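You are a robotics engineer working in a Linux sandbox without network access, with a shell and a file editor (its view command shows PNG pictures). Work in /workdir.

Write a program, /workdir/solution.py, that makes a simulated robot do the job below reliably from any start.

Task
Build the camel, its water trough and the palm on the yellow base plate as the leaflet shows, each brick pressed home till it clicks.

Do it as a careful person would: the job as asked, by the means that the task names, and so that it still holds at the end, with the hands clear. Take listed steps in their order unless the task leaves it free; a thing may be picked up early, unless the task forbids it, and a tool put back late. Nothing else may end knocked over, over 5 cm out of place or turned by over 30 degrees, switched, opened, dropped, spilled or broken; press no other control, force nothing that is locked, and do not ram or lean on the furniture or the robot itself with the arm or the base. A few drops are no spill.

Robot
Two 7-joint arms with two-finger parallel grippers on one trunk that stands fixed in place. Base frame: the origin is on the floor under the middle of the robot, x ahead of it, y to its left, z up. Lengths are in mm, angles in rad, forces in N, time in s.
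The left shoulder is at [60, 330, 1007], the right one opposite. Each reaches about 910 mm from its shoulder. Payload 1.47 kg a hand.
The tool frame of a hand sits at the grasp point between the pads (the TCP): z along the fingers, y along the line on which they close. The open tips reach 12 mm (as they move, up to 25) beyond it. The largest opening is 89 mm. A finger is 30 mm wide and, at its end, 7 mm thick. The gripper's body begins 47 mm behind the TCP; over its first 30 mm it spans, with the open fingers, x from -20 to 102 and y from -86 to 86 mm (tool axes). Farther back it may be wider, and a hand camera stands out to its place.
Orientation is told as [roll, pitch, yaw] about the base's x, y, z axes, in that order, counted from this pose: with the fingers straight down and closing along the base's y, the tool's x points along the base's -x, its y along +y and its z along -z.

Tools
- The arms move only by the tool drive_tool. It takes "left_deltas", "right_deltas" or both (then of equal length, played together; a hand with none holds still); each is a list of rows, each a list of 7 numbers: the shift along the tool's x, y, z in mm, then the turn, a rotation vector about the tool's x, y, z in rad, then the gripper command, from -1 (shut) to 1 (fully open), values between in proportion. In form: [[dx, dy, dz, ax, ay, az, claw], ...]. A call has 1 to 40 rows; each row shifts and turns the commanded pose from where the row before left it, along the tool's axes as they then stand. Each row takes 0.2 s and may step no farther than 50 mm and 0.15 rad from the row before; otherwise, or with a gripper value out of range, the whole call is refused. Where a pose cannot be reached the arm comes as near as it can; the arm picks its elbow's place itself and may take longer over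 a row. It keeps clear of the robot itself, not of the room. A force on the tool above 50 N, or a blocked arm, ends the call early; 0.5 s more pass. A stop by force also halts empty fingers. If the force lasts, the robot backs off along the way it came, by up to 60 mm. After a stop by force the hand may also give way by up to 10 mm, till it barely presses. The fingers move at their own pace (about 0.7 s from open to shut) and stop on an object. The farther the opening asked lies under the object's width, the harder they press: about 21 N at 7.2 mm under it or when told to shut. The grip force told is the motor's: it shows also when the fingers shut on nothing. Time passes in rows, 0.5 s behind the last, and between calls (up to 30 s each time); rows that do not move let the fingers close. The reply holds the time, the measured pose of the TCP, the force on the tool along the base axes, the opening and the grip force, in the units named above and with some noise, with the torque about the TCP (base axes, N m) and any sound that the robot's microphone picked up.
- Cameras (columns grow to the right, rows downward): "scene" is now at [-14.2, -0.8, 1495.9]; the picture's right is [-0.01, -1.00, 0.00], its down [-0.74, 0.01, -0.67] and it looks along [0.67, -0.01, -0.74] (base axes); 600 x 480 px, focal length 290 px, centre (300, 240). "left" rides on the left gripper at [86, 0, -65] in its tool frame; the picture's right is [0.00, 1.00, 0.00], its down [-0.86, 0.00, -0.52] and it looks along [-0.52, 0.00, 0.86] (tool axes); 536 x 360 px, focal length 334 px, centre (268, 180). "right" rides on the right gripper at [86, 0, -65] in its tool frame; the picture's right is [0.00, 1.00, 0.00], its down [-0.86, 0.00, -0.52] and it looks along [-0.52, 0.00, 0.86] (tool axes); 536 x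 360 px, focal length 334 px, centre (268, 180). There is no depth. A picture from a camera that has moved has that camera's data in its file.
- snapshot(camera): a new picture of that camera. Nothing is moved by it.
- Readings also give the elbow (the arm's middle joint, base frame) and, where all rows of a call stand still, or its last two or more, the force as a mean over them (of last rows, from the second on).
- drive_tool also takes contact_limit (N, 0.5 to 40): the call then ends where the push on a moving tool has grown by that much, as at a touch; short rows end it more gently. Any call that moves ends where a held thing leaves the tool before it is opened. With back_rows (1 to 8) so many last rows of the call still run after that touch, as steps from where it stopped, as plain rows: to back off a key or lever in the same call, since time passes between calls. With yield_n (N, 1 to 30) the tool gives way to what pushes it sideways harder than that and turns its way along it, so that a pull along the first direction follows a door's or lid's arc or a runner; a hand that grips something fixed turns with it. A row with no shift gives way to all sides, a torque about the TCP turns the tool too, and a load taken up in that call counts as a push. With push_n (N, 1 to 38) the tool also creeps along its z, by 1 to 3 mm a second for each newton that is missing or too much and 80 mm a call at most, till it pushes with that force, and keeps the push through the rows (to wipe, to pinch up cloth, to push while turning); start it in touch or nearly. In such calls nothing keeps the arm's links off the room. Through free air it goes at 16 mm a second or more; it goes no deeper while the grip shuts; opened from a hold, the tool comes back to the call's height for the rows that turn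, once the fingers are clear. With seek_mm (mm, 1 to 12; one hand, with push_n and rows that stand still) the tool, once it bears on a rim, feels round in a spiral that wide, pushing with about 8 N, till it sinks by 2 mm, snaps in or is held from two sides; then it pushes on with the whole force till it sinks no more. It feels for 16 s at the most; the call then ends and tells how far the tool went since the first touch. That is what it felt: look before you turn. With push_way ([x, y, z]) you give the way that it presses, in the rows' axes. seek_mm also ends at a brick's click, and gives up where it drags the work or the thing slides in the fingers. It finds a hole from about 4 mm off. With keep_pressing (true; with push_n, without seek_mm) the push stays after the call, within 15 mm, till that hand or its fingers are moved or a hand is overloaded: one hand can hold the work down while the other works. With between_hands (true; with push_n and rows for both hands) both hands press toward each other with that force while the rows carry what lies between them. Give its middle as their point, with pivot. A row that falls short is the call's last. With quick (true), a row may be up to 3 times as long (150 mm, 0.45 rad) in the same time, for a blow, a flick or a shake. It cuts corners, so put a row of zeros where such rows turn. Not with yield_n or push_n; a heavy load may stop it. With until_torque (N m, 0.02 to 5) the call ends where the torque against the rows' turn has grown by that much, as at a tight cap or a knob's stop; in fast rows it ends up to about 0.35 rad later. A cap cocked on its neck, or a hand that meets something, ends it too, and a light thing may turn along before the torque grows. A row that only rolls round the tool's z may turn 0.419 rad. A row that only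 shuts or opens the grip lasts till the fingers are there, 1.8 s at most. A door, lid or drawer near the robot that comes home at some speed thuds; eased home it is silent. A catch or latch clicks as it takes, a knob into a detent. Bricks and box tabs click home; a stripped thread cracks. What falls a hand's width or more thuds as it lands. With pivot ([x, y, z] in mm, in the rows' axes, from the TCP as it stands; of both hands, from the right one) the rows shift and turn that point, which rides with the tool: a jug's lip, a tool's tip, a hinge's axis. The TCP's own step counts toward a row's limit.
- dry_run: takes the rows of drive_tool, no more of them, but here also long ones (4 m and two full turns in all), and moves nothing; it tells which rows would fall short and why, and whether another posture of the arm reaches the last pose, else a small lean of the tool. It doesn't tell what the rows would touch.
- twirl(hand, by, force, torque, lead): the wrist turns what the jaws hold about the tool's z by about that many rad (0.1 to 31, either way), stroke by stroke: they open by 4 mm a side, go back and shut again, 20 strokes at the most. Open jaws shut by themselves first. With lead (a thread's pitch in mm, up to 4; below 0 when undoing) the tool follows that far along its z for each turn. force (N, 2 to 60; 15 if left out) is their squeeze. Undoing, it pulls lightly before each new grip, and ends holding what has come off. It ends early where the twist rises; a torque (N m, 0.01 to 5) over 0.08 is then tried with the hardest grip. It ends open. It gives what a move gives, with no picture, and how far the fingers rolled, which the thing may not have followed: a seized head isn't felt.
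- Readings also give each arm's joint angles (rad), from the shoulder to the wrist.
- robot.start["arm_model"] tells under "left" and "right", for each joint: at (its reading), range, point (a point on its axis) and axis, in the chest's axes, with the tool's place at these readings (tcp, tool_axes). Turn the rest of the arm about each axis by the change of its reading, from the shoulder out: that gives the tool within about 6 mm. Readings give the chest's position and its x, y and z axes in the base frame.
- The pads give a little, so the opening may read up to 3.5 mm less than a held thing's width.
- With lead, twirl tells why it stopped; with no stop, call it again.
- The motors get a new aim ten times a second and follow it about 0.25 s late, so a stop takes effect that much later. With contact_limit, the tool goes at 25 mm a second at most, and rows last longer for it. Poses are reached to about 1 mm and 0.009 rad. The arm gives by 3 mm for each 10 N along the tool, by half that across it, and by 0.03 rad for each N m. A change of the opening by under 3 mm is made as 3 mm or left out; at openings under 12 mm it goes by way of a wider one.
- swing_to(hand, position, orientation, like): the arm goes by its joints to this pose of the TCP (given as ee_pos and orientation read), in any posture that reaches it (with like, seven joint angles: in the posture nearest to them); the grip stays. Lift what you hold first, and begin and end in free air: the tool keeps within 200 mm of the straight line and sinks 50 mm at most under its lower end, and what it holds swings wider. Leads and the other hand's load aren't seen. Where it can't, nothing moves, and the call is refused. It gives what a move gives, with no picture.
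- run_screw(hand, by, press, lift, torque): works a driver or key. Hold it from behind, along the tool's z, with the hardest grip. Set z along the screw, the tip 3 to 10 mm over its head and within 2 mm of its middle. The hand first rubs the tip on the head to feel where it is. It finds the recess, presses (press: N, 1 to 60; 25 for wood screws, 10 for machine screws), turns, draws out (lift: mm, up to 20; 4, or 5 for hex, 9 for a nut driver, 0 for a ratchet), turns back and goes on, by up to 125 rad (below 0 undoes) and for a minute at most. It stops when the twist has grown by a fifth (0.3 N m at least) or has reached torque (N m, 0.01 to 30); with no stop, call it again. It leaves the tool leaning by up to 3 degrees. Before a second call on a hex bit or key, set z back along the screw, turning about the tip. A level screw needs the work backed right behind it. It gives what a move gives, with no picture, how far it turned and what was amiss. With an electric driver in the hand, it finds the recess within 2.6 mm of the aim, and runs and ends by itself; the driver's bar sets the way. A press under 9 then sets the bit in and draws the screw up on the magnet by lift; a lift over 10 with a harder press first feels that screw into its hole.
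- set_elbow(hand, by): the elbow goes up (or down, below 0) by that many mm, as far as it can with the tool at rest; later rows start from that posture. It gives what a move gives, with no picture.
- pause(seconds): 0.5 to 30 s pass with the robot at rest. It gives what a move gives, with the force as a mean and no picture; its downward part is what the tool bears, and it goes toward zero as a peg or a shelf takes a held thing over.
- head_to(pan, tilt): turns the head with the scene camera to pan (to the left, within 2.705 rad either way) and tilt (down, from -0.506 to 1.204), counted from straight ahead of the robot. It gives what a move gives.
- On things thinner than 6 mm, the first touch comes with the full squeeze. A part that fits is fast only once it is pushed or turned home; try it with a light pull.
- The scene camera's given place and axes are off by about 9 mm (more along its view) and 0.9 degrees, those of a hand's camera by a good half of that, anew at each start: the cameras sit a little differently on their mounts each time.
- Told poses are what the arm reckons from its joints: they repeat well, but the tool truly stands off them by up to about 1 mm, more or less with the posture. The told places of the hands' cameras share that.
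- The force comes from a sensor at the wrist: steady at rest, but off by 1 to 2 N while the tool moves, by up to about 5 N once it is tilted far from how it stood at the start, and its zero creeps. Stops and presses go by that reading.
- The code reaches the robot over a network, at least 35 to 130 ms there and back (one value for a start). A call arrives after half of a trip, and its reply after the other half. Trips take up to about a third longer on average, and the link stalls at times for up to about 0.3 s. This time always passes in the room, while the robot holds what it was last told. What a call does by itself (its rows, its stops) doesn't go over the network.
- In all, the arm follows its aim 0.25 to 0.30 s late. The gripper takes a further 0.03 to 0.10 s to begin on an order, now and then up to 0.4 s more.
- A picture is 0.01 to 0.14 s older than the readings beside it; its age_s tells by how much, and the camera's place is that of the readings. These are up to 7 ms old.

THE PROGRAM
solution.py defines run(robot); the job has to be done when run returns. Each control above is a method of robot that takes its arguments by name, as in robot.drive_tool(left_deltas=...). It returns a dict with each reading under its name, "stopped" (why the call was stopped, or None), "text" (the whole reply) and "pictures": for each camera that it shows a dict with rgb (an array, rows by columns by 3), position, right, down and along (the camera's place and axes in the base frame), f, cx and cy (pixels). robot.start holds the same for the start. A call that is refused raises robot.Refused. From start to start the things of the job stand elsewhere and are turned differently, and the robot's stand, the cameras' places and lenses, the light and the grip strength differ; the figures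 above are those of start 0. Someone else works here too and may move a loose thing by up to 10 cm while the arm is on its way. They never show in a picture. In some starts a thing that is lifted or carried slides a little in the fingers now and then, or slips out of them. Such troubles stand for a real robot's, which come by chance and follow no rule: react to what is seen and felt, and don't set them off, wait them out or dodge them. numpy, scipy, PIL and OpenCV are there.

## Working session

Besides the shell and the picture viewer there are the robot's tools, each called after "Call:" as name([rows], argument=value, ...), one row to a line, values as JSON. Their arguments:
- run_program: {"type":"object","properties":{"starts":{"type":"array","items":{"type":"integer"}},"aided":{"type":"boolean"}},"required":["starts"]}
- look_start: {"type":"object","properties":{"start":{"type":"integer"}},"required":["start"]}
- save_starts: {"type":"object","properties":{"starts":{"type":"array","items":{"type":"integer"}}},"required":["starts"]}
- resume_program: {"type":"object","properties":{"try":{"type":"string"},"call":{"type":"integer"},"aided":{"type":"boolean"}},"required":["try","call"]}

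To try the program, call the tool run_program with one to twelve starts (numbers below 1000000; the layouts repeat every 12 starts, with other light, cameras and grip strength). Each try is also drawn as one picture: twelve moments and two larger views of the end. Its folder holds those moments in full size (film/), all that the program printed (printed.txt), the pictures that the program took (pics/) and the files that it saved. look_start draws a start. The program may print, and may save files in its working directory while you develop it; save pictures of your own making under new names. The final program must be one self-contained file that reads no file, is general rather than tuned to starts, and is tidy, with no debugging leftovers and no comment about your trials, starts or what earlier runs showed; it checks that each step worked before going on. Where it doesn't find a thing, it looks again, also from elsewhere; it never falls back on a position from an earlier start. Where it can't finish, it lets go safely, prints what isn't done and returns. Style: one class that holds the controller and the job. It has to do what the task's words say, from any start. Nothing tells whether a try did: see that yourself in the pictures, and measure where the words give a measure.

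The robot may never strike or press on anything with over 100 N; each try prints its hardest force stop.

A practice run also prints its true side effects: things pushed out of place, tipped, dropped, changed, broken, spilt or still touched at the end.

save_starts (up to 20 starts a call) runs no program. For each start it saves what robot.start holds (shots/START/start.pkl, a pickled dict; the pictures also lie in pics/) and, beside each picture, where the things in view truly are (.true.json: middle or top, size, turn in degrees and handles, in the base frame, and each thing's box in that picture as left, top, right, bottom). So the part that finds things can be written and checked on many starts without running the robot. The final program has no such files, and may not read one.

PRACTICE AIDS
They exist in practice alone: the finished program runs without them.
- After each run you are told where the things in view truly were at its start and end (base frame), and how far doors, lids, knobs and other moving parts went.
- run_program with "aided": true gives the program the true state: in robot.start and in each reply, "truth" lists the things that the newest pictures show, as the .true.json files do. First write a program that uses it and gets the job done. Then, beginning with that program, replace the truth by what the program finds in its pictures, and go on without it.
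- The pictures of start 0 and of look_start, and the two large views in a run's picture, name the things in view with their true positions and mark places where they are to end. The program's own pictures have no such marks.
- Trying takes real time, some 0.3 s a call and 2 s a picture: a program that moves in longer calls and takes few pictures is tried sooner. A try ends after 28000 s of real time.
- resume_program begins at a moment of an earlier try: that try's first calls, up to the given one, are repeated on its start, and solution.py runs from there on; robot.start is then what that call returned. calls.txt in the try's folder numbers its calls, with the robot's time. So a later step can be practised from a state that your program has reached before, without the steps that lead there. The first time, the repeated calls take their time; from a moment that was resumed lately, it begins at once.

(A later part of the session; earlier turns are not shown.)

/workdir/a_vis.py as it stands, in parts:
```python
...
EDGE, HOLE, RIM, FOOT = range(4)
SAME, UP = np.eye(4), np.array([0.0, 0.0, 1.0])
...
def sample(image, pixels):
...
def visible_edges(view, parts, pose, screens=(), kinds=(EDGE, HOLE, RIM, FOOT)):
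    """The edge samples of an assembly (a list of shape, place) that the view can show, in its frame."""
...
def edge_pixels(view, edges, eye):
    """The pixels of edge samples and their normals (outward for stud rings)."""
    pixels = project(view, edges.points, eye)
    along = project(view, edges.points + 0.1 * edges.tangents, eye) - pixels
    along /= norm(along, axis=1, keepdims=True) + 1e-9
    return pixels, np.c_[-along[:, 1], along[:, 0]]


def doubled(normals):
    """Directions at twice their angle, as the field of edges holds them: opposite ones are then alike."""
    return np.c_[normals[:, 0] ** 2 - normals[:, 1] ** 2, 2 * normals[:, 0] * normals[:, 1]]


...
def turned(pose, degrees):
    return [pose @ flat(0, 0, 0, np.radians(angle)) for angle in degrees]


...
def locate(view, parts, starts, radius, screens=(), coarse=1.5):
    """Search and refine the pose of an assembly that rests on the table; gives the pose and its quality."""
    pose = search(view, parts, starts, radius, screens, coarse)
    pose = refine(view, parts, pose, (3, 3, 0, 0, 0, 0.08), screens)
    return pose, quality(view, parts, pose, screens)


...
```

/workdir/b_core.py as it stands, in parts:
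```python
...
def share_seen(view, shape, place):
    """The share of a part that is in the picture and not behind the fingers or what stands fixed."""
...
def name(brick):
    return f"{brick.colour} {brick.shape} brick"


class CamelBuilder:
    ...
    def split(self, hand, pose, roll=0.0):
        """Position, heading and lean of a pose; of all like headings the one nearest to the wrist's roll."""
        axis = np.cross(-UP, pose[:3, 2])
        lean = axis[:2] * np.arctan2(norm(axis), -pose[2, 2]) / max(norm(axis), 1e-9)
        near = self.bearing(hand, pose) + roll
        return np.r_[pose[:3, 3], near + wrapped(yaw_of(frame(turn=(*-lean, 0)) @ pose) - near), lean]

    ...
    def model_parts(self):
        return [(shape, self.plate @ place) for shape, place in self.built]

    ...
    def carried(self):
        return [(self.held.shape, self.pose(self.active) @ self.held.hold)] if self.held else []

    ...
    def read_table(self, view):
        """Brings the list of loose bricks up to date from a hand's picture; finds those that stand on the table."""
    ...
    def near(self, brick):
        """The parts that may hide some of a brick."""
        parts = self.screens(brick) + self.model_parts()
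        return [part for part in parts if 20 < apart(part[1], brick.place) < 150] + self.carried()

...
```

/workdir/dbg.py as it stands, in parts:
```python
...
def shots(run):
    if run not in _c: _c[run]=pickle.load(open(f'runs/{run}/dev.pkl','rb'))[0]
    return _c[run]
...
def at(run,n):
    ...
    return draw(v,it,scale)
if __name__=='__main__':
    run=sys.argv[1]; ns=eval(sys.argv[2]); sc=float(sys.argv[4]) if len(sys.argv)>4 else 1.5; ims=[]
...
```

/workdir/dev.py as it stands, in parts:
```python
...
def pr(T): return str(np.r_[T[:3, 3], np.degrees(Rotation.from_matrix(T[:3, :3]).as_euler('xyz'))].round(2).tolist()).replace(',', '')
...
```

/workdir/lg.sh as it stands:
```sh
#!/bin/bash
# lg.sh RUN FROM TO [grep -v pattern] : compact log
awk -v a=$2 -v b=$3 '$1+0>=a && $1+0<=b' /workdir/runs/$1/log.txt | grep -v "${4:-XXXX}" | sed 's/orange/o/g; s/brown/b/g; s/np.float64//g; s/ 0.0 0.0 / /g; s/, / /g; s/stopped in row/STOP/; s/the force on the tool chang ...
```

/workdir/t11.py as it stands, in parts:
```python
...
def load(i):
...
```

```bash
cd /workdir && python sm.py 015; grep -A22 Traceback runs/015_start5/log.txt | tail -22; ./lg.sh 015_start2 150 250 " \. [lr] \|LOOK" 170
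```

```text
start2 t 802.5 step 3  | 0: swing | 1: S drop@70 seekT bring drop@99 seekT | 3: LINEF@178 pd drop@180 strayT S seekT S LINEF@238 pd LOSE@244 seekT LINEF@265 pd LOSE@271 seekT LINEF@292 pd LINEF@310 pd LOSE@310 strayT S seekT S LINEF@368 pd LOSE@371 seekT LINEF@389 pd LOSE@392 seekT LINEF@410 pd LOSE@413 seekT
start5 t 616.0 step 5  | 0: swing | 1: bring drop@81 strayT S | 3: drop@179 swing strayT S | 4: drop@248 seekT S | 5: drop@307 seekT S LINEF@341 pd pd LOSE@344 seekT CRASH
start6 t 1314.1 step 5  | 0: swing | 1: bring | 2: drop@111 strayT S | 3: swing drop@181 strayT S seekT | 4: drop@252 swing strayT S strayF SURVEY@291 SURVEY@300 seekT LINEF@328 pd LOSE@328 strayT S LOSE@349 strayT S seekT | 5: drop@416 strayF SURVEY@429 SURVEY@438 strayT SURVEY@458 SURVEY@468 sh PICKF@481 SURVEY@481 strayT S seekT TRAVELF@532 LINEF@532 pd TRAVELF@554 LINEF@554 pd TRAVELF@576 LINEF@576 pd TRAVELF@599 LINEF@599 pd TRAVELF@621 LINEF@621 pd TRAVELF@643 LINEF@643 pd TRAVELF@665 LINEF@665 pd TRAVELF@687 LINEF@687 pd TRAVELF@709 LINEF@709 pd
start9 t 148.2 step 0  | 0: swing TRAVELF@45 TRAVELF@52 TRAVELF@59 TRAVELF@66
  File "solution.py", line 1766, in run
    try: c.run()
         ~~~~~^^
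  File "solution.py", line 1644, in run
    self.build()
    ~~~~~~~~~~^^
  File "solution.py", line 1635, in build
    self.attempt(self.advance)
    ~~~~~~~~~~~~^^^^^^^^^^^^^^
  File "solution.py", line 1616, in attempt
    action()
    ~~~~~~^^
  File "solution.py", line 1764, in advance
    adv()
    ~~~^^
  File "solution.py", line 1736, in advance
    s.states[s.robot.n] = s.state(); s.robot.log('== ADVANCE step', len(s.built), name(STEPS[len(s.built) - 1]), 'cpu %.0f' % time.process_time()); s.save(); return super().advance()
                                                                                                                                                                     ~~~~~~~~~~~~~~~^^
  File "solution.py", line 1598, in advance
    return self.put_down()
           ~~~~~~~~~~~~~^^
  File "solution.py", line 1742, in f
 150 269.9 hold True [-1.99 -0.28 33.7 ] change [0.31 0.2 -0.06 0.0 0.29 0.04] q 0.67
 150 269.9 model True [600.4 12.54 739.93 -0.0 -0.17 -90.47] q 0.83
 150 269.9 < line_up True
 150 269.9 > press left [600.19 27.07 779.57 -179.9 -0.12 -90.35]
 162 280.7 < press True sunk 3.3 level -0.3
 162 280.7 > let_go left
 164 283.4 < let_go <b 2x2 [599.83 29.22 745.99 0.21 0.35 89.26]>
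 164 283.4 > standing_proud left <b 2x2 [599.83 29.22 745.99 0.21 0.35 89.26]> [-16.0 0.0 6.4 180.0]
 166 284.5 model True [600.14 12.0 740.08 -0.01 -0.11 -90.86] q 0.74
 166 284.5 < standing_proud -0.04
 166 284.5 == ADVANCE step 3 blue 2x2 brick cpu 53
 166 284.5 > pick right <blue 2x2 [604.55 -217.29 740.16 46.52]> [0.0 0.0 33.0 180.0 0.0 180.0] [0.0 -0.0 33.0 180.0 0.0 180.0]
 170 292.7 table 19 new [] gone [] 2.6s
 175 302.4 < pick True
 175 302.4 > line_up right way(right <blue 2x2 [606.26 -213.27 740.16 48.7]> grip[0.0 0.0 33.0 180.0 0.0 180.0] cost 5)
 178 305.4 hold False [-1.05 -0. 32.24] change [0.0 0.0 0.0 0.0] q 0.31
 178 305.4 < line_up False
 178 305.4 == ADVANCE step 3 blue 2x2 brick cpu 56
 178 305.4 > put_down
 180 309.4 DEVDROP blue 2x2 brick [615.69 -47.13 814.85 4.53 -16.9 87.03]
 182 312.4 > let_down
 184 314.9 > hunt <blue 2x2 [606.26 -213.27 740.16 48.7]> ([615.69 -47.13 814.85])
 184 314.9 > seek <blue 2x2 [606.26 -213.27 740.16 48.7]> [615.69 -47.13 814.85]
 187 321.8 model True [600.4 13.74 740.52 -0.01 0.04 -90.73] q 0.61
 190 329.1 model True [600.42 13.35 740.31 -0.04 -0.04 -90.8] q 0.64
 193 334.7 model True [600.35 13.62 740.38 -0.02 -0.04 -90.82] q 0.64
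 193 334.7 > fit_stray (<view> <view> <view>) <blue 2x2 [606.26 -213.27 740.16 48.7]> [615.69 -47.13 814.85]
 193 334.7 < fit_stray True
 193 334.7 < seek True
 193 334.7 == ADVANCE step 3 blue 2x2 brick cpu 65
 193 334.7 > shift <blue 2x2 [603.02 -47.07 773.37 -179.41 -1.16 -135.62] FALLEN>
 193 334.7 > pick left <blue 2x2 [603.02 -47.07 773.37 -179.41 -1.16 -135.62] FALLEN> [0.0 -0.0 -14.01 -0.0 0.0 0.0] [0.0 0.0 14.01 0.0]
 202 379.3 < pick True
 202 379.3 > put_down
 205 386.4 hold True [ 1.12 -0.11 13.89] change [1.14 -0.12 0.06 -0.07 -0.39 0.07] q 0.99
 207 391.4 > let_go left
 209 393.8 < let_go <blue 2x2 [711.58 96.67 763.68 -179.85 -54.73 -19.81] FALLEN>
 209 393.8 > hunt <blue 2x2 [711.58 96.67 763.68 -179.85 -54.73 -19.81] FALLEN> ([710.64 97.67 764.12])
 209 393.8 > seek <blue 2x2 [711.58 96.67 763.68 -179.85 -54.73 -19.81] FALLEN> [710.64 97.67 764.12]
 212 399.9 model True [599.85 11.91 740.15 -0.01 -0.09 -90.88] q 0.73
 212 399.9 table 19 new ['<blue 2x2 [738.45 84.68 740.16 70.15]>'] gone [] 1.3s
 212 399.9 < seek True
 212 399.9 < shift True
 212 399.9 == ADVANCE step 3 blue 2x2 brick cpu 116
 212 399.9 > shift <blue 2x2 [738.45 84.68 740.16 70.15]>
 212 399.9 > pick left <blue 2x2 [738.45 84.68 740.16 70.15]> [0.0 -4.6 29.63 180.0 -10.0 -90.0] [-9.67 -0.0 28.38 -170.0 0.0 -90.0]
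 220 414.9 < pick True
 220 414.9 > put_down
 223 417.3 hold False [-8.79 -0. 28.54] change [0.0 0.0 0.0 0.0] q 0.17
 225 422.5 > let_go left
 227 425.2 < let_go <blue 2x2 [711.28 97.53 740.36 -0.2 0.23 69.76]>
 227 425.2 < shift True
 227 425.2 == ADVANCE step 3 blue 2x2 brick cpu 119
 227 425.2 > pick left <blue 2x2 [711.28 97.53 740.16 69.76]> [0.0 0.0 33.0 180.0 0.0 180.0] [0.0 -0.0 33.0 180.0 0.0 180.0]
 230 430.0 table 19 new [] gone [] 2.5s
 235 438.8 < pick True
 235 438.8 > line_up left way(left <blue 2x2 [714.58 100.27 740.16 69.43]> grip[0.0 0.0 33.0 180.0 0.0 180.0] cost 1)
 238 441.6 hold False [ 0.95 -0. 32.93] change [0.0 0.0 0.0 0.0] q 0.20
 238 441.6 < line_up False
 238 441.6 == ADVANCE step 3 blue 2x2 brick cpu 122
 238 441.6 > put_down
 241 445.1 hold True [-3.35 -0. 32.43] change [-21.27 0.0 4.78 0.01 31.3 -0.0] q 0.53
 241 445.1 table 18 new [] gone [] 3.0s
 244 453.1 > let_down
 248 462.3 > hunt <blue 2x2 [714.58 100.27 740.16 69.43]> ([710.22 98.2 795.21])
 248 462.3 > seek <blue 2x2 [714.58 100.27 740.16 69.43]> [710.22 98.2 795.21]
```

```bash
cd /workdir && python dbg.py 015_start2 "[178,238]" 2 1.5
```

```text
(no output)
```

View /workdir/tmp/m.png

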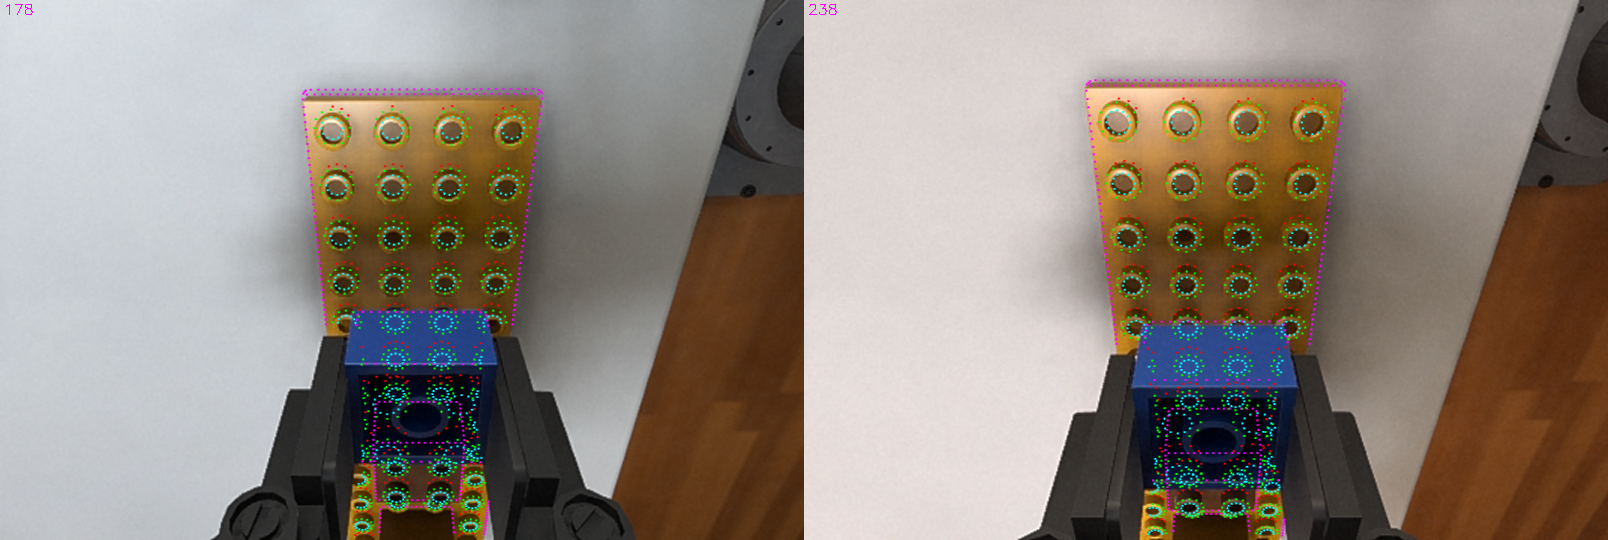

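```bash
cd /workdir && grep -A40 Traceback runs/015_start5/log.txt | grep -v "^ *[~^]*$" | tail -12; cat > t21.py <<'E'
from dbg import *
def studq(v,shape,place,screens):
    parts=[(shape,SAME)]
    e=visible_edges(v,parts,place,screens); px,nm=edge_pixels(v,e,inv(place)@v.camera)
    a=(sample(v.field,px)*doubled(nm)).sum(-1)
    return [a[e.kinds==k].mean() if (e.kinds==k).sum()>3 else np.nan for k in range(4)]+[a[e.kinds!=EDGE].mean() if (e.kinds!=EDGE).sum()>3 else np.nan, a.mean()]
if __name__=='__main__':
  for run,ns in (('015_start2',None),):
    for s in shots(run):
        n=s[0]
        if n<70 or n>420: continue
        c,v=at(run,n); c.read_table(v)
        if v.marked is None: continue
        for b in c.loose:
            if b.colour=='blue' and share_seen(v,b.shape,b.place)>0.8: print(n,b.fallen,pr(b.place),'d %.0f'%norm(v.camera[:3,3]-b.place[:3,3]),np.array(studq(v,b.shape,b.place,c.near(b))))
E
python t21.py
```

```text
    try: r = inner(s, *a, **k)
  File "solution.py", line 1276, in put_down
    self.read_table(view)
  File "solution.py", line 1706, in read_table
    old = {id(b): (name(b), b) for b in s.loose}; t = time.time(); super().read_table(view)
  File "solution.py", line 1043, in read_table
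    self.loose = [brick for brick in self.loose if self.follow(view, brick)]
  File "solution.py", line 1076, in follow
    self.choose_shape(view, brick)
  File "solution.py", line 1085, in choose_shape
    pose, score = locate(view, parts, starts, half[0] - 3, screens, 2)
  File "solution.py", line 334, in locate
77 False [ 604.5 -217.3  740.2    0.     0.    46.5] d 293 [0.85 0.23 0.36 0.43 0.31 0.59]
170 False [ 606.3 -213.3  740.2    0.     0.    48.7] d 174 [0.81 0.14 0.16 0.2  0.16 0.45]
212 False [738.5  84.7 740.2   0.    0.   70.2] d 295 [0.86 0.11 0.29 0.54 0.26 0.56]
215 False [735.6  87.6 740.2   0.    0.   70. ] d 168 [0.88 0.22 0.17 0.37 0.22 0.52]
230 False [714.6 100.3 740.2   0.    0.   69.4] d 166 [0.84 0.15 0.11 0.11 0.12 0.44]
251 False [708.9  90.4 740.2   0.    0.   69.3] d 291 [0.89 0.04 0.22 0.51 0.18 0.55]
254 False [710.5  95.8 740.2   0.    0.   69.4] d 168 [0.85 0.15 0.1  0.21 0.14 0.45]
257 False [709.6  96.5 740.2   0.    0.   69.3] d 166 [0.79 0.11 0.14 0.2  0.14 0.43]
278 False [709.3  92.7 740.2   0.    0.   69.4] d 290 [0.89 0.06 0.24 0.5  0.2  0.55]
281 False [711.1  97.9 740.2   0.    0.   70.2] d 167 [0.83 0.16 0.13 0.21 0.16 0.45]
284 False [710.4  97.3 740.2   0.    0.   67.4] d 164 [0.81 0.12 0.14 0.26 0.15 0.45]
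302 False [710.5  97.6 740.2   0.    0.   67.3] d 164 [0.79 0.1  0.12 0.25 0.13 0.43]
342 False [737.  -89.5 740.2   0.    0.   19.5] d 296 [0.84 0.06 0.21  nan 0.14 0.48]
345 False [734.4 -89.9 740.2   0.    0.   19.2] d 175 [0.9  0.15 0.2  0.35 0.2  0.51]
360 False [711.9 -92.5 740.2   0.    0.   19. ] d 174 [0.9  0.13 0.14 0.23 0.15 0.49]
378 False [ 711.8 -101.9  740.2    0.     0.    18.8] d 296 [0.88 0.05 0.23  nan 0.14 0.5 ]
381 False [711.1 -98.2 740.2   0.    0.   19.1] d 174 [0.91 0.15 0.2  0.27 0.19 0.51]
399 False [ 712.  -100.9  740.2    0.     0.    18.8] d 298 [0.87 0.05 0.23  nan 0.14 0.49]
402 False [711.2 -96.9 740.2   0.    0.   19. ] d 174 [0.9  0.11 0.17 0.23 0.15 0.49]
420 False [711.1 -99.5 740.2   0.    0.   18.2] d 297 [0.88 0.05 0.23  nan 0.14 0.5 ]
```

```bash
cd /workdir && ls runs | tr '\n' ' '; cat > t22.py <<'E'
from t21 import *
rows=[]
for run in sys.argv[1:]:
    S=shots(run)
    for s in S[8::4]:
        n=s[0]
        try: c,v=at(run,n)
        except Exception as e: continue
        if c.leaflet is None or c.plate is None: continue
        v.fixed=c.model_parts()+c.carried()+[("leaflet",c.leaflet)]
        for b in c.loose:
            d=norm(v.camera[:3,3]-b.place[:3,3])
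            if share_seen(v,b.shape,b.place)>0.9:
                pose,sc=locate(v,[(b.shape,SAME)],turned(b.place,(0,-3,3)),4,c.near(b))
                if sc>0.4: rows.append((run,n,name(b),d,*studq(v,b.shape,pose,c.near(b))))
pickle.dump(rows,open('tmp/stud_%s.pkl'%sys.argv[1],'wb'))
E
(python t22.py $(ls runs | grep 014_ | head -4) & python t22.py $(ls runs | grep 014_ | tail -4); wait) 2>&1 | tail -3; python - <<'E'
import pickle,glob,numpy as np
rows=sum([pickle.load(open(f,'rb')) for f in glob.glob('/workdir/tmp/stud_*.pkl')],[])
A=np.array([r[3:] for r in rows]); print(len(A))
for lo,hi in ((0,220),(220,320),(320,400),(400,460),(460,530)):
    m=(A[:,0]>lo)&(A[:,0]<=hi); print(lo,hi,m.sum(),'hole',np.nanpercentile(A[m,2],[0,1,5,50]).round(2),'studs',np.nanpercentile(A[m,5],[0,1,5,50]).round(2),'all',np.nanpercentile(A[m,6],[0,1,5,50]).round(2))
for i in np.argsort(A[:,5])[:12]: print(rows[i][:3],A[i].round(2))
E
```

```text
002_start0 003_start0 004_start0 005_start0 006_start1 006_start2 007_start0 008_start0 008_start1 008_start10 008_start11 008_start2 008_start3 008_start4 008_start5 008_start6 008_start7 008_start8 008_start9 009_start0 009_start5 010_start0 011_start3 011_start5 011_start6 012_start1 012_start3 012_start5 012_start6 013_start0 013_start1 013_start2 013_start3 013_start5 013_start6 014_start0 014_start1 014_start2 014_start3 014_start4 014_start6 014_start7 014_start8 015_start2 015_start5 015_start6 015_start9 251
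0 220 51 hole [0.76 0.78 0.82 0.9 ] studs [0.66 0.67 0.68 0.75] all [0.67 0.67 0.71 0.82]
220 320 8 hole [0.73 0.73 0.75 0.84] studs [0.63 0.63 0.64 0.73] all [0.69 0.69 0.7  0.75]
320 400 60 hole [0.24 0.26 0.32 0.62] studs [0.38 0.39 0.4  0.63] all [0.54 0.56 0.6  0.72]
400 460 102 hole [0.2  0.28 0.4  0.57] studs [0.24 0.33 0.42 0.57] all [0.51 0.55 0.58 0.68]
460 530 30 hole [0.16 0.17 0.21 0.48] studs [0.15 0.16 0.24 0.48] all [0.41 0.42 0.48 0.65]
('014_start6', 83, 'brown 2x2 brick') [5.0363e+02 6.8000e-01 2.1000e-01 1.4000e-01 3.0000e-02 1.5000e-01
 4.1000e-01]
('014_start6', 34, 'blue 2x2 brick') [4.998e+02 7.600e-01 1.600e-01 2.000e-01 2.000e-01 1.800e-01 4.600e-01]
('014_start6', 83, 'brown 2x2 brick') [4.2774e+02 7.8000e-01 3.1000e-01 1.8000e-01 2.2000e-01 2.4000e-01
 5.1000e-01]
('014_start6', 59, 'green 2x4 brick') [4.7301e+02 7.6000e-01 2.1000e-01 2.7000e-01 6.3000e-01 3.0000e-01
 5.0000e-01]
('014_start6', 34, 'orange 2x2 brick') [4.681e+02 6.700e-01 3.100e-01 2.600e-01 4.900e-01 3.200e-01 5.000e-01]
('014_start3', 35, 'brown 2x2 brick') [4.9447e+02 7.6000e-01 3.1000e-01 2.8000e-01 4.5000e-01 3.2000e-01
 5.1000e-01]
('014_start8', 59, 'brown 2x2 brick') [4.7864e+02 8.2000e-01 2.4000e-01 3.2000e-01 5.5000e-01 3.2000e-01
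 5.7000e-01]
('014_start3', 35, 'orange 2x2 sloped brick') [4.9214e+02 7.4000e-01 3.5000e-01 2.9000e-01 3.5000e-01 3.3000e-01
 6.0000e-01]
('014_start6', 34, 'brown 2x2 brick') [4.2026e+02 8.6000e-01 2.0000e-01 3.8000e-01 5.5000e-01 3.3000e-01
 6.0000e-01]
('014_start0', 33, 'brown 2x2 brick') [4.7559e+02 8.0000e-01 3.1000e-01 3.0000e-01 4.4000e-01 3.3000e-01
 5.6000e-01]
('014_start6', 59, 'brown 2x2 brick') [4.5322e+02 8.3000e-01 2.8000e-01 3.7000e-01 4.2000e-01 3.4000e-01
 5.5000e-01]
('014_start6', 34, 'green 2x2 brick') [4.7319e+02 7.9000e-01 3.8000e-01 2.9000e-01 4.4000e-01 3.5000e-01
 5.6000e-01]
```

```bash
cd /workdir && for s in 2 5 6; do echo start $s; grep -h "> pick.*FALLEN\|< let_go.*FALLEN\|< fit_stray\|< seek\|table .* new \['" runs/015_start$s/log.txt | awk '$1>66' | sed 's/orange/o/g; s/brown/b/g; s/  */ /g' | cut -c1-190; done | head -90
```

```text
start 2
 77 155.3 table 21 new ['<blue 2x2 [604.55 -217.29 740.16 0.0 0.0 46.52]>'] gone [] 1.2s
 77 155.3 < seek True
 106 211.7 table 21 new ['<b 2x2 [595.99 164.85 740.16 0.0 0.0 22.67]>'] gone [] 1.2s
 106 211.7 < seek True
 193 334.7 < fit_stray True
 193 334.7 < seek True
 193 334.7 > pick left <blue 2x2 [603.02 -47.07 773.37 -179.41 -1.16 -135.62] FALLEN> [0.0 -0.0 -14.01 -0.0 0.0 0.0] [0.0 0.0 14.01 0.0 0.0 0.0]
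 209 393.8 < let_go <blue 2x2 [711.58 96.67 763.68 -179.85 -54.73 -19.81] FALLEN>
 212 399.9 table 19 new ['<blue 2x2 [738.45 84.68 740.16 0.0 0.0 70.15]>'] gone [] 1.3s
 212 399.9 < seek True
 251 470.0 table 19 new ['<blue 2x2 [708.86 90.44 740.16 0.0 0.0 69.33]>'] gone [] 1.3s
 251 470.0 < seek True
 278 524.0 table 19 new ['<blue 2x2 [709.32 92.72 740.16 0.0 0.0 69.39]>'] gone [] 2.0s
 278 524.0 < seek True
 324 609.9 < fit_stray True
 324 609.9 < seek True
 324 609.9 > pick right <blue 2x2 [599.93 -37.61 773.69 -179.49 -1.07 179.41] FALLEN> [0.0 -0.0 -14.01 -0.0 0.0 0.0] [0.0 0.0 14.01 0.0 0.0 0.0]
 339 668.1 < let_go <blue 2x2 [710.7 -98.1 764.38 -179.61 -55.32 19.5] FALLEN>
 342 673.2 table 19 new ['<blue 2x2 [736.97 -89.53 740.16 0.0 0.0 19.46]>'] gone [] 0.8s
 342 673.2 < seek True
 378 730.4 table 19 new ['<blue 2x2 [711.82 -101.87 740.16 0.0 0.0 18.78]>'] gone [] 0.7s
 378 730.4 < seek True
 399 765.9 table 19 new ['<blue 2x2 [711.95 -100.91 740.16 0.0 0.0 18.76]>'] gone [] 0.5s
 399 765.9 < seek True
 420 802.5 table 19 new ['<blue 2x2 [711.06 -99.53 740.16 0.0 0.0 18.19]>'] gone [] 0.6s
 420 802.5 < seek True
start 5
 95 210.1 < fit_stray True
 95 210.1 < seek True
 95 210.1 > pick left <b 2x2 [616.95 74.07 750.26 -1.05 -1.29 172.7] FALLEN> [-0.0 0.0 28.91 180.0 0.0 90.0] [-0.0 -0.0 28.91 180.0 0.0 90.0]
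 110 241.9 < let_go <b 2x2 [707.22 89.74 739.88 -0.21 -0.24 172.87] FALLEN>
 194 353.4 < fit_stray True
 194 353.4 < seek True
 194 353.4 > pick right <blue 2x2 [598.57 -0.32 750.61 -0.31 1.07 -1.99] FALLEN> [-0.0 0.0 37.4 180.0 0.0 90.0] [-0.0 -0.0 37.4 180.0 0.0 90.0]
 209 384.8 < let_go <blue 2x2 [705.82 -74.45 740.43 -0.04 -0.16 -1.83] FALLEN>
 255 448.5 table 17 new ['<o 2x2 [626.71 -116.04 740.26 0.0 0.0 81.39]>'] gone [] 0.5s
 255 448.5 < seek True
 315 542.1 table 16 new ['<o 2x2 [661.33 40.87 740.26 0.0 0.0 9.14]>'] gone [] 1.2s
 315 542.1 < seek True
 351 608.2 table 16 new ['<o 2x2 [714.15 323.61 740.26 0.0 0.0 7.28]>'] gone [] 1.7s
 351 608.2 < seek True
start 6
 125 232.2 < fit_stray True
 125 232.2 < seek True
 125 232.2 > pick left <b 2x2 [601.33 27.22 750.27 1.19 0.61 -3.01] FALLEN> [0.0 0.0 37.4 180.0 0.0 0.0] [0.0 -0.0 37.4 -180.0 0.0 0.0]
 140 266.2 < let_go <b 2x2 [711.53 98.2 740.24 0.13 -0.21 -3.21] FALLEN>
 194 347.9 < fit_stray True
 194 347.9 < seek True
 194 347.9 > pick right <blue 2x2 [609.12 -40.37 764.2 72.18 1.62 -2.45] FALLEN> [0.0 21.3 11.7 90.0 -90.0 0.0] [-11.7 0.0 21.31 -90.0 0.0 -90.0]
 209 383.1 < let_go <blue 2x2 [712.13 -97.58 749.19 35.06 0.14 109.28] FALLEN>
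 212 388.7 table 18 new ['<blue 2x2 [713.68 -95.87 740.26 0.0 0.0 19.65]>'] gone [] 0.2s
 212 388.7 < seek True
 267 473.0 < fit_stray True
 267 473.0 < seek True
 267 473.0 > pick left <o 2x2 [597.36 1.99 776.24 178.21 26.13 89.27] FALLEN> [-4.6 -0.0 -14.73 0.0 10.0 -180.0] [-7.08 0.0 13.71 0.0 10.0 180.0]
 282 512.6 < let_go <o 2x2 [712.67 96.85 766.82 -179.59 45.41 160.65] FALLEN>
 285 518.8 table 17 new ['<o 2x2 sloped [736.54 90.07 740.26 0.0 0.0 70.34]>'] gone [] 0.6s
 291 533.6 < fit_stray False
 291 533.6 < seek False
 297 544.1 table 16 new ['<o 2x3 sloped [642.57 450.12 740.26 0.0 0.0 100.67]>'] gone [] 1.4s
 300 548.7 table 16 new ['<o 2x2 [643.65 442.86 740.26 0.0 0.0 102.4]>'] gone [] 1.1s
 317 576.4 table 17 new ['<o 2x2 [734.53 89.01 740.26 0.0 0.0 69.94]>'] gone [] 0.6s
 317 576.4 < seek True
 341 614.4 < fit_stray True
 341 614.4 < seek True
 341 614.4 > pick left <o 2x2 [603.29 91.52 793.26 -179.98 -0.62 -91.06] FALLEN> [0.0 -0.0 -5.51 -0.0 0.0 0.0] [0.0 0.0 5.51 0.0 0.0 0.0]
 362 677.1 < fit_stray True
 362 677.1 < seek True
 362 677.1 > pick left <o 2x2 [604.22 92.01 793.16 179.45 -0.34 88.92] FALLEN> [0.0 -0.0 -5.51 -0.0 0.0 0.0] [0.0 0.0 5.51 0.0 0.0 0.0]
 377 731.5 < let_go <o 2x2 [711.51 97.24 764.03 179.82 -55.09 -19.61] FALLEN>
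 380 736.7 table 17 new ['<o 2x2 [738.17 89.16 740.26 0.0 0.0 70.45]>'] gone [] 0.7s
 380 736.7 < seek True
 429 806.2 table 16 new ['<o 2x2 sloped [530.72 176.99 740.26 0.0 0.0 26.52]>'] gone [] 0.6s
 429 806.2 < fit_stray False
 429 806.2 < seek False
 432 811.5 table 15 new ['<b 2x2 [737.56 87.56 740.26 0.0 0.0 70.53]>'] gone ['<o 2x2 sloped [530.72 176.99 740.26 0.0 0.0 26.52]>'] 2.4s
 435 817.0 table 15 new ['<o 2x2 [737.66 86.76 740.26 0.0 0.0 70.83]>', '<o 2x2 sloped [531.78 176.19 740.26 0.0 0.0 29.99]>'] gone ['<b 2x2 [710.69 297.16 740.26 0.0 0.0 13.26]>'] 2.3s
 438 822.3 table 16 new ['<white 2x2 [710.67 296.8 740.26 0.0 0.0 12.96]>'] gone [] 0.3s
 458 860.1 < fit_stray True
 458 860.1 < seek True
 475 900.7 table 16 new ['<b 2x2 [710.73 299.12 740.26 0.0 0.0 16.4]>'] gone [] 0.9s
 478 904.6 > pick left <o 2x2 [543.44 183.32 758.34 111.21 88.32 -35.52] FALLEN> [-21.3 0.0 11.7 180.0 -90.0 0.0] [-11.7 -0.0 21.31 180.0 -90.0 0.0]
 484 919.8 table 15 new ['<b 2x2 [738.0 88.35 740.26 0.0 0.0 70.44]>'] gone [] 2.1s
 496 940.9 table 15 new ['<o 2x2 [740.46 85.51 740.26 0.0 0.0 70.31]>'] gone [] 1.0s
 499 949.4 < fit_stray True
 499 949.4 < seek True
 499 949.4 > pick left <o 2x2 [525.32 171.38 755.74 -168.96 89.75 -136.74] FALLEN> [-21.3 0.0 11.7 180.0 -90.0 0.0] [-11.7 -0.0 21.31 180.0 -90.0 0.0]
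 514 986.1 < let_go <o 2x2 [561.46 276.84 749.22 -0.28 34.76 -6.37] FALLEN>
 517 990.5 table 16 new ['<o 2x2 [565.8 276.33 740.26 0.0 0.0 83.39]>'] gone [] 0.9s
```

```bash
cd /workdir && ./lg.sh 015_start6 405 535 " \. [lr] \|LOOK\|model True\|> seek\|> fit_stray\|> hunt" 170; python - <<'E'
from dbg import *
st=pickle.load(open('runs/015_start6/dev.pkl','rb'))[1]
k=max(st); print(k)
for b in st[k]['loose']: print(name(b),pr(b.place),b.fallen)
print(pr(st[k]['plate']))
E
```

```text
 406 766.4 < standing_proud -0.04
 406 766.4 == ADVANCE step 5 o 2x2 brick cpu 251
 406 766.4 > pick left <o 2x2 [643.65 442.86 740.26 102.4]> [0.0 0.0 29.0 180.0 0.0 180.0] [0.0 -0.0 29.0 180.0 0.0 180.0]
 414 778.9 < pick True
 414 778.9 > line_up left way(left <o 2x2 [643.48 442.54 740.26 101.92]> grip[0.0 0.0 29.0 180.0 0.0 180.0] cost 0)
 416 784.7 DEVDROP o 2x2 brick [610.66 136.84 845.4 -0.11 -57.41 91.9]
 418 789.0 > let_down
 429 806.2 table 16 new ['<o 2x2 sloped [530.72 176.99 740.26 26.52]>'] gone [] 0.6s
 429 806.2 < fit_stray False
 429 806.2 < seek False
 429 806.2 > survey left (0 45 -45 90 -90)
 432 811.5 table 15 new ['<b 2x2 [737.56 87.56 740.26 70.53]>'] gone ['<o 2x2 sloped [530.72 176.99 740.26 26.52]>'] 2.4s
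 435 817.0 table 15 new ['<o 2x2 [737.66 86.76 740.26 70.83]>' '<o 2x2 sloped [531.78 176.19 740.26 29.99]>'] gone ['<b 2x2 [710.69 297.16 740.26 13.26]>'] 2.3s
 438 822.3 table 16 new ['<white 2x2 [710.67 296.8 740.26 12.96]>'] gone [] 0.3s
 438 822.3 < survey (<view> <view> <view>)
 438 822.3 > survey right (0 45 -45 90 -90)
 448 839.0 < survey (<view> <view> <view>)
 452 847.9 table 15 new [] gone ['<o 2x2 sloped [531.78 176.19 740.26 29.99]>'] 0.8s
 458 860.1 < fit_stray True
 458 860.1 < seek True
 458 860.1 == ADVANCE step 5 o 2x2 brick cpu 278
 458 860.1 > survey right (45 -45 90 -90 0)
 468 885.3 < survey (<view> <view> <view>)
 468 885.3 > survey left (45 -45 90 -90 0)
 475 900.7 table 16 new ['<b 2x2 [710.73 299.12 740.26 16.4]>'] gone [] 0.9s
 478 904.6 < survey (<view> <view> <view>)
 478 904.6 > shift <o 2x2 [543.44 183.32 758.34 111.21 88.32 -35.52] FALLEN>
 478 904.6 > pick left <o 2x2 [543.44 183.32 758.34 111.21 88.32 -35.52] FALLEN> [-21.3 0.0 11.7 180.0 -90.0 0.0] [-11.7 -0.0 21.31 180.0 -90.0 0.0]
 481 913.8 table 15 new [] gone ['<o 2x2 [543.44 183.32 758.34 111.21 88.32 -35.52] FALLEN>'] 0.8s
 481 913.8 < pick False
 481 913.8 < shift True
 481 913.8 == ADVANCE step 5 o 2x2 brick cpu 285
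 481 913.8 > survey left (-45 90 -90 0 45)
 484 919.8 table 15 new ['<b 2x2 [738.0 88.35 740.26 70.44]>'] gone [] 2.1s
 490 929.1 < survey (<view> <view> <view>)
 496 940.9 table 15 new ['<o 2x2 [740.46 85.51 740.26 70.31]>'] gone [] 1.0s
 499 949.4 < fit_stray True
 499 949.4 < seek True
 499 949.4 > shift <o 2x2 [525.32 171.38 755.74 -168.96 89.75 -136.74] FALLEN>
 499 949.4 > pick left <o 2x2 [525.32 171.38 755.74 -168.96 89.75 -136.74] FALLEN> [-21.3 0.0 11.7 180.0 -90.0 0.0] [-11.7 -0.0 21.31 180.0 -90.0 0.0]
 507 971.1 < pick True
 507 971.1 > put_down
 510 976.3 hold True [-11.79 -0.31 21.62] change [-0.23 -0.31 0.15 -0.01 0.35 0.0] q 0.85
 510 976.3 table 15 new [] gone [] 2.2s
 512 983.4 > let_go left
 514 986.1 < let_go <o 2x2 [561.46 276.84 749.22 -0.28 34.76 -6.37] FALLEN>
 517 990.5 model False [602.41 15.15 739.86 0.01 0.05 -90.95] q 0.00
 517 990.5 table 16 new ['<o 2x2 [565.8 276.33 740.26 83.39]>'] gone [] 0.9s
 517 990.5 < seek True
 517 990.5 < shift True
 517 990.5 == ADVANCE step 5 o 2x2 brick cpu 307
 517 990.5 > pick left <o 2x2 [565.8 276.33 740.26 83.39]> [0.0 0.0 29.0 180.0 0.0 180.0] [0.0 -0.0 29.0 180.0 0.0 180.0]
 525 1003.5 < pick True
 525 1003.5 > line_up left way(left <o 2x2 [565.55 276.46 740.26 83.57]> grip[0.0 0.0 29.0 180.0 0.0 180.0] cost 0)
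 532 1017.2 TRAVEL FAILED left [602.61 28.69 830.31 -179.99 0.05 -90.95] at [590.0 128.2 863.6 -179.71 -0.29 -90.79] [0.449 1.278 -0.663 0.38 -2.506 -1.553 1.775]
 532 1017.2 < line_up False
 532 1017.2 == ADVANCE step 5 o 2x2 brick cpu 309
 532 1017.2 > put_down
 535 1020.8 hold True [-0. -0.36 29.64] change [-0.14 -0.35 0.2 0.01 0.04 0.02] q 0.71
694
orange 2x8 brick [642.9 225.8 740.3   0.    0.   97.9] False
brown 2x2 brick [558.1 214.5 740.3   0.    0.   88.3] False
brown 2x2 brick [ 769.6 -190.4  740.3    0.     0.     8.3] False
orange 2x2 sloped brick [ 623.  -151.5  740.3    0.     0.   -53.1] False
orange 2x2 brick [ 702.  -256.1  740.3    0.     0.    37.8] False
green 2x2 brick [ 585.4 -264.   740.3    0.     0.     1.9] False
green 2x4 brick [ 712.4 -350.   740.3    0.     0.    63.3] False
white 2x2 brick [ 640.3 -394.6  740.3    0.     0.    12.2] False
orange 2x3 sloped brick [ 554.8 -403.6  740.3    0.     0.   -95.7] False
green 2x4 brick [818.4 295.5 740.3   0.    0.   69.9] False
red 2x2 brick [698.2 383.9 740.3   0.    0.   -3.3] False
orange 2x2 sloped brick [635.8 340.9 740.3   0.    0.   74.3] False
brown 2x2 brick [579.9 459.6 740.3   0.    0.   66.2] False
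orange 2x2 brick [740.5  85.5 740.3   0.    0.   70.3] False
brown 2x2 brick [710.6 296.2 740.3   0.    0.   13.2] False
orange 2x2 brick [562.6 277.2 740.3   0.    0.   82.8] False
[602.4  15.1 739.9   0.    0.  -90.9]
```

```bash
cd /workdir && ./lg.sh 015_start6 525 556 "XXX" 200 | head -40; sed -n '526,534p' runs/015_start6/calls.txt | cut -c1-250; python dbg.py 015_start6 "[528,535]" 2 1.5 2>&1 | tail -2
```

```text
 525 1003.5 < pick True
 525 1003.5 > line_up left way(left <o 2x2 [565.55 276.46 740.26 83.57]> grip[0.0 0.0 29.0 180.0 0.0 180.0] cost 0)
 526 1005.5 . l 9 [589.3 119.3 829.2] F [-0.8 1.6 0.0] M [-0.25 -0.07 0.02] w 31.6 g 28.2 OUT OF REACH
 527 1006.5 . l 4 [588.9 116.9 829.9] F [-0.8 1.3 -0.1] M [-0.19 -0.07 0.01] w 31.6 g 27.9 OUT OF REACH
 528 1007.6 . l 3 [588.0 114.8 830.4] F [-0.6 1.4 0.0] M [-0.21 -0.05 0.01] w 31.6 g 28.2 OUT OF REACH
 530 1014.5 . l 13 [591.2 137.2 866.7] F [-0.5 1.4 0.0] M [-0.22 -0.04 0.01] w 31.6 g 27.9 OUT OF REACH
 531 1015.4 . l 4 [591.1 135.4 866.5] F [-0.6 1.2 0.0] M [-0.18 -0.05 0.01] w 31.6 g 27.9 OUT OF REACH
 532 1017.2 . l 4 [590.0 128.2 863.6] F [-0.7 1.3 -0.1] M [-0.19 -0.05 0.01] w 31.6 g 27.7 OUT OF REACH
 532 1017.2 TRAVEL FAILED left [602.61 28.69 830.31 -179.99 0.05 -90.95] at [590.0 128.2 863.6 -179.71 -0.29 -90.79] [0.449 1.278 -0.663 0.38 -2.506 -1.553 1.775]
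 532 1017.2 < line_up False
 532 1017.2 == ADVANCE step 5 o 2x2 brick cpu 309
 532 1017.2 > put_down
 535 1020.8 LOOK left [560.9 277.0 814.2 -179.94 -0.11 -96.12] J [ 0.52 0.92 -0.79 1.37 -2.46 -1.12 1.11] [ 300. 234. 1154.]
 535 1020.8 hold True [-0. -0.36 29.64] change [-0.14 -0.35 0.2 0.01 0.04 0.02] q 0.71
 537 1025.6 . l 8 [560.3 277.0 769.7] F [-0.6 1.6 0.3] M [-0.21 -0.05 0.02] w 31.6 g 28.2 STOP 8 (left hand): touch
 537 1025.6 > let_go left
 539 1028.2 < let_go <o 2x2 [560.68 276.9 740.06 -0.07 0.15 83.86]>
 539 1028.2 == ADVANCE step 5 o 2x2 brick cpu 310
 539 1028.2 > pick left <o 2x2 [560.68 276.9 740.26 83.86]> [0.0 0.0 29.0 180.0 0.0 180.0] [0.0 -0.0 29.0 180.0 0.0 180.0]
 542 1030.8 LOOK left [561.0 277.1 813.7 -179.94 -0.11 -96.12] J [ 0.53 0.93 -0.8 1.37 -2.45 -1.13 1.1 ] [ 301. 233. 1153.]
 547 1038.2 < pick True
 547 1038.2 > line_up left way(left <o 2x2 [560.85 276.51 740.26 83.7]> grip[0.0 0.0 29.0 180.0 0.0 180.0] cost 0)
 548 1041.3 . l 9 [587.4 111.6 829.1] F [-1.1 1.0 0.0] M [-0.18 -0.14 0.01] w 31.6 g 27.4 OUT OF REACH
 549 1042.2 . l 3 [587.2 109.6 829.0] F [-0.7 1.1 -0.2] M [-0.17 -0.06 0.02] w 31.6 g 28.3 OUT OF REACH
 550 1043.0 . l 3 [586.8 109.1 828.7] F [-0.7 1.3 -0.1] M [-0.19 -0.06 0.02] w 31.6 g 27.8 OUT OF REACH
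 552 1050.0 . l 13 [591.8 135.9 866.9] F [-0.7 1.2 0.0] M [-0.18 -0.07 0.02] w 31.6 g 28.0 OUT OF REACH
 553 1051.4 . l 4 [591.6 128.0 866.1] F [-0.7 1.3 0.0] M [-0.2 -0.07 0.01] w 31.6 g 27.5 OUT OF REACH
 554 1052.3 . l 4 [591.4 125.5 865.3] F [-0.8 1.2 0.0] M [-0.18 -0.08 0.01] w 31.6 g 27.6 OUT OF REACH
 554 1052.3 TRAVEL FAILED left [602.61 28.74 829.31 -179.99 0.05 -90.95] at [591.4 125.5 865.3 -179.2 -0.4 -90.33] [0.525 1.29 -1.023 0.473 -2.175 -1.576 1.691]
 554 1052.3 < line_up False
 554 1052.3 == ADVANCE step 5 o 2x2 brick cpu 311
 554 1052.3 > put_down
526 1005.5 s drive_tool
527 1006.5 s drive_tool
528 1007.6 s drive_tool
529 1011.2 s drive_tool
530 1014.5 s drive_tool
531 1015.4 s drive_tool
532 1017.2 s drive_tool
533 1019.7 s drive_tool
534 1020.8 s pause
                    ~~~~~~~~~~~~~~~~~~~~~~~^^^
ValueError: 528 is not in list
```

```bash
cd /workdir && ./lg.sh 015_start5 300 360 "model True\|> seek\|> fit_stray\|> hunt" 170; grep -h LOOK runs/014_start*/log.txt | sed 's/.*J \[//; s/\].*//' | python -c "
import sys,numpy as np
A=np.array([[float(x) for x in l.split()] for l in sys.stdin]); print(A.min(0),A.max(0),np.percentile(A[:,5],[0,1,5]))"
```

```text
 300 510.3 LOOK right [740.5 -273.3 812.3 -179.83 0.23 -83.17] J [ 0.23 0.94 -0.26 1.11 0.23 1.12 1.43] [ 322. -282. 1140.]
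 305 520.0 < pick True
 305 520.0 > line_up right way(right <o 2x2 [742.07 -273.2 740.26 7.09]> grip[0.0 0.0 29.0 180.0 0.0 -90.0] cost 0)
 307 525.9 DEVDROP o 2x2 brick [617.34 2.96 799.56 -0.11 0.11 0.93]
 309 529.1 > let_down
 315 542.1 LOOK left [616.4 38.8 938.1 -179.71 -0.11 89.99] J [ 0.41 0.58 0.1 1.32 -0.06 1.25 2.08] [ 245. 243. 1223.]
 315 542.1 table 16 new ['<o 2x2 [661.33 40.87 740.26 9.14]>'] gone [] 1.2s
 315 542.1 < seek True
 315 542.1 == ADVANCE step 5 o 2x2 brick cpu 88
 315 542.1 > shift <o 2x2 [661.33 40.87 740.26 9.14]>
 315 542.1 > pick left <o 2x2 [661.33 40.87 740.26 9.14]> [0.0 0.0 28.91 180.0 0.0 0.0] [0.0 -0.0 28.91 -180.0 0.0 0.0]
 318 548.5 LOOK left [659.9 41.4 811.9 -179.83 0.0 9.09] J [ 0.24 0.88 0.33 1.24 -0.29 1.08 0.75] [ 306. 253. 1157.]
 318 548.5 table 16 new [] gone [] 2.4s
 323 557.6 < pick True
 323 557.6 > put_down
 326 560.4 LOOK left [706.0 90.5 814.8 179.83 0.29 9.09] J [ 0.19 0.98 0.3 1.03 -0.26 1.17 0.63] [ 323. 263. 1129.]
 326 560.4 hold False [ 0.79 -0. 29.34] change [0.0 0.0 0.0 0.0] q 0.09
 328 566.4 . l 8 [706.2 89.8 769.4] F [0.2 -0.1 0.8] M [-0.01 0.03 0.02] w 31.6 g 28.0 STOP 8 (left hand): touch
 328 566.4 > let_go left
 330 568.9 < let_go <o 2x2 [706.84 89.81 740.06 -0.17 0.29 9.09]>
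 330 568.9 < shift True
 330 568.9 == ADVANCE step 5 o 2x2 brick cpu 93
 330 568.9 > pick left <o 2x2 [706.84 89.81 740.26 9.09]> [0.0 0.0 29.0 180.0 0.0 -90.0] [0.0 -0.0 29.0 180.0 0.0 -90.0]
 333 573.6 LOOK left [706.4 89.8 814.2 -179.89 0.17 -81.11] J [ 0.09 1.02 0.52 1.03 -0.47 1.2 -0.86] [ 330. 281. 1121.]
 338 581.6 < pick True
 338 581.6 > line_up left way(left <o 2x2 [709.22 91.83 740.26 7.3]> grip[0.0 0.0 29.0 180.0 0.0 -90.0] cost 0)
 341 584.3 LOOK left [598.4 43.7 830.2 179.89 0.4 -90.16] J [-0. 0.73 0.64 1.56 -0.49 1.02 -0.79] [ 286. 299. 1198.]
 341 584.3 hold True [ 0.53 0.1 36.04] change [-16.17 0.12 12.27 0.04 33.21 0.0] q 0.41
 341 584.3 < line_up False
 341 584.3 == ADVANCE step 5 o 2x2 brick cpu 96
 341 584.3 > put_down
 344 590.9 LOOK left [716.4 302.4 809.3 -179.89 33.4 -82.88] J [ 0.09 1.04 0.27 0.98 -0.78 1.45 -0.97] [ 336. 291. 1111.]
 344 590.9 hold True [-1.51 0.08 31.8 ] change [-5.46 0.01 -4.02 0.05 5.44 -0.04] q 0.92
 344 590.9 > put_down
 344 590.9 > let_down
 346 598.2 . l 9 [716.6 303.7 781.5] F [0.4 -0.2 -0.3] M [0.03 0.05 0.05] w 31.6 g 28.2 STOP 8 (left hand): touch
 351 608.2 LOOK left [714.3 355.3 939.2 179.71 0.0 89.93] J [-0.08 0.69 0.07 1.14 -0.04 1.3 1.55] [ 286. 345. 1200.]
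 351 608.2 table 16 new ['<o 2x2 [714.15 323.61 740.26 7.28]>'] gone [] 1.7s
 351 608.2 < seek True
 352 616.0 Traceback (most recent call last):
[-0.66  0.28 -0.57  0.61 -0.93  0.45 -2.39] [0.89 1.22 1.02 2.17 0.5  1.6  2.66] [0.45   0.7154 0.8   ]
```

```bash
cd /workdir && python dbg.py 015_start5 "[315,318,326,341,344,351]" 3 1.0 2>&1 | tail -2
```

```text
(no output)
```

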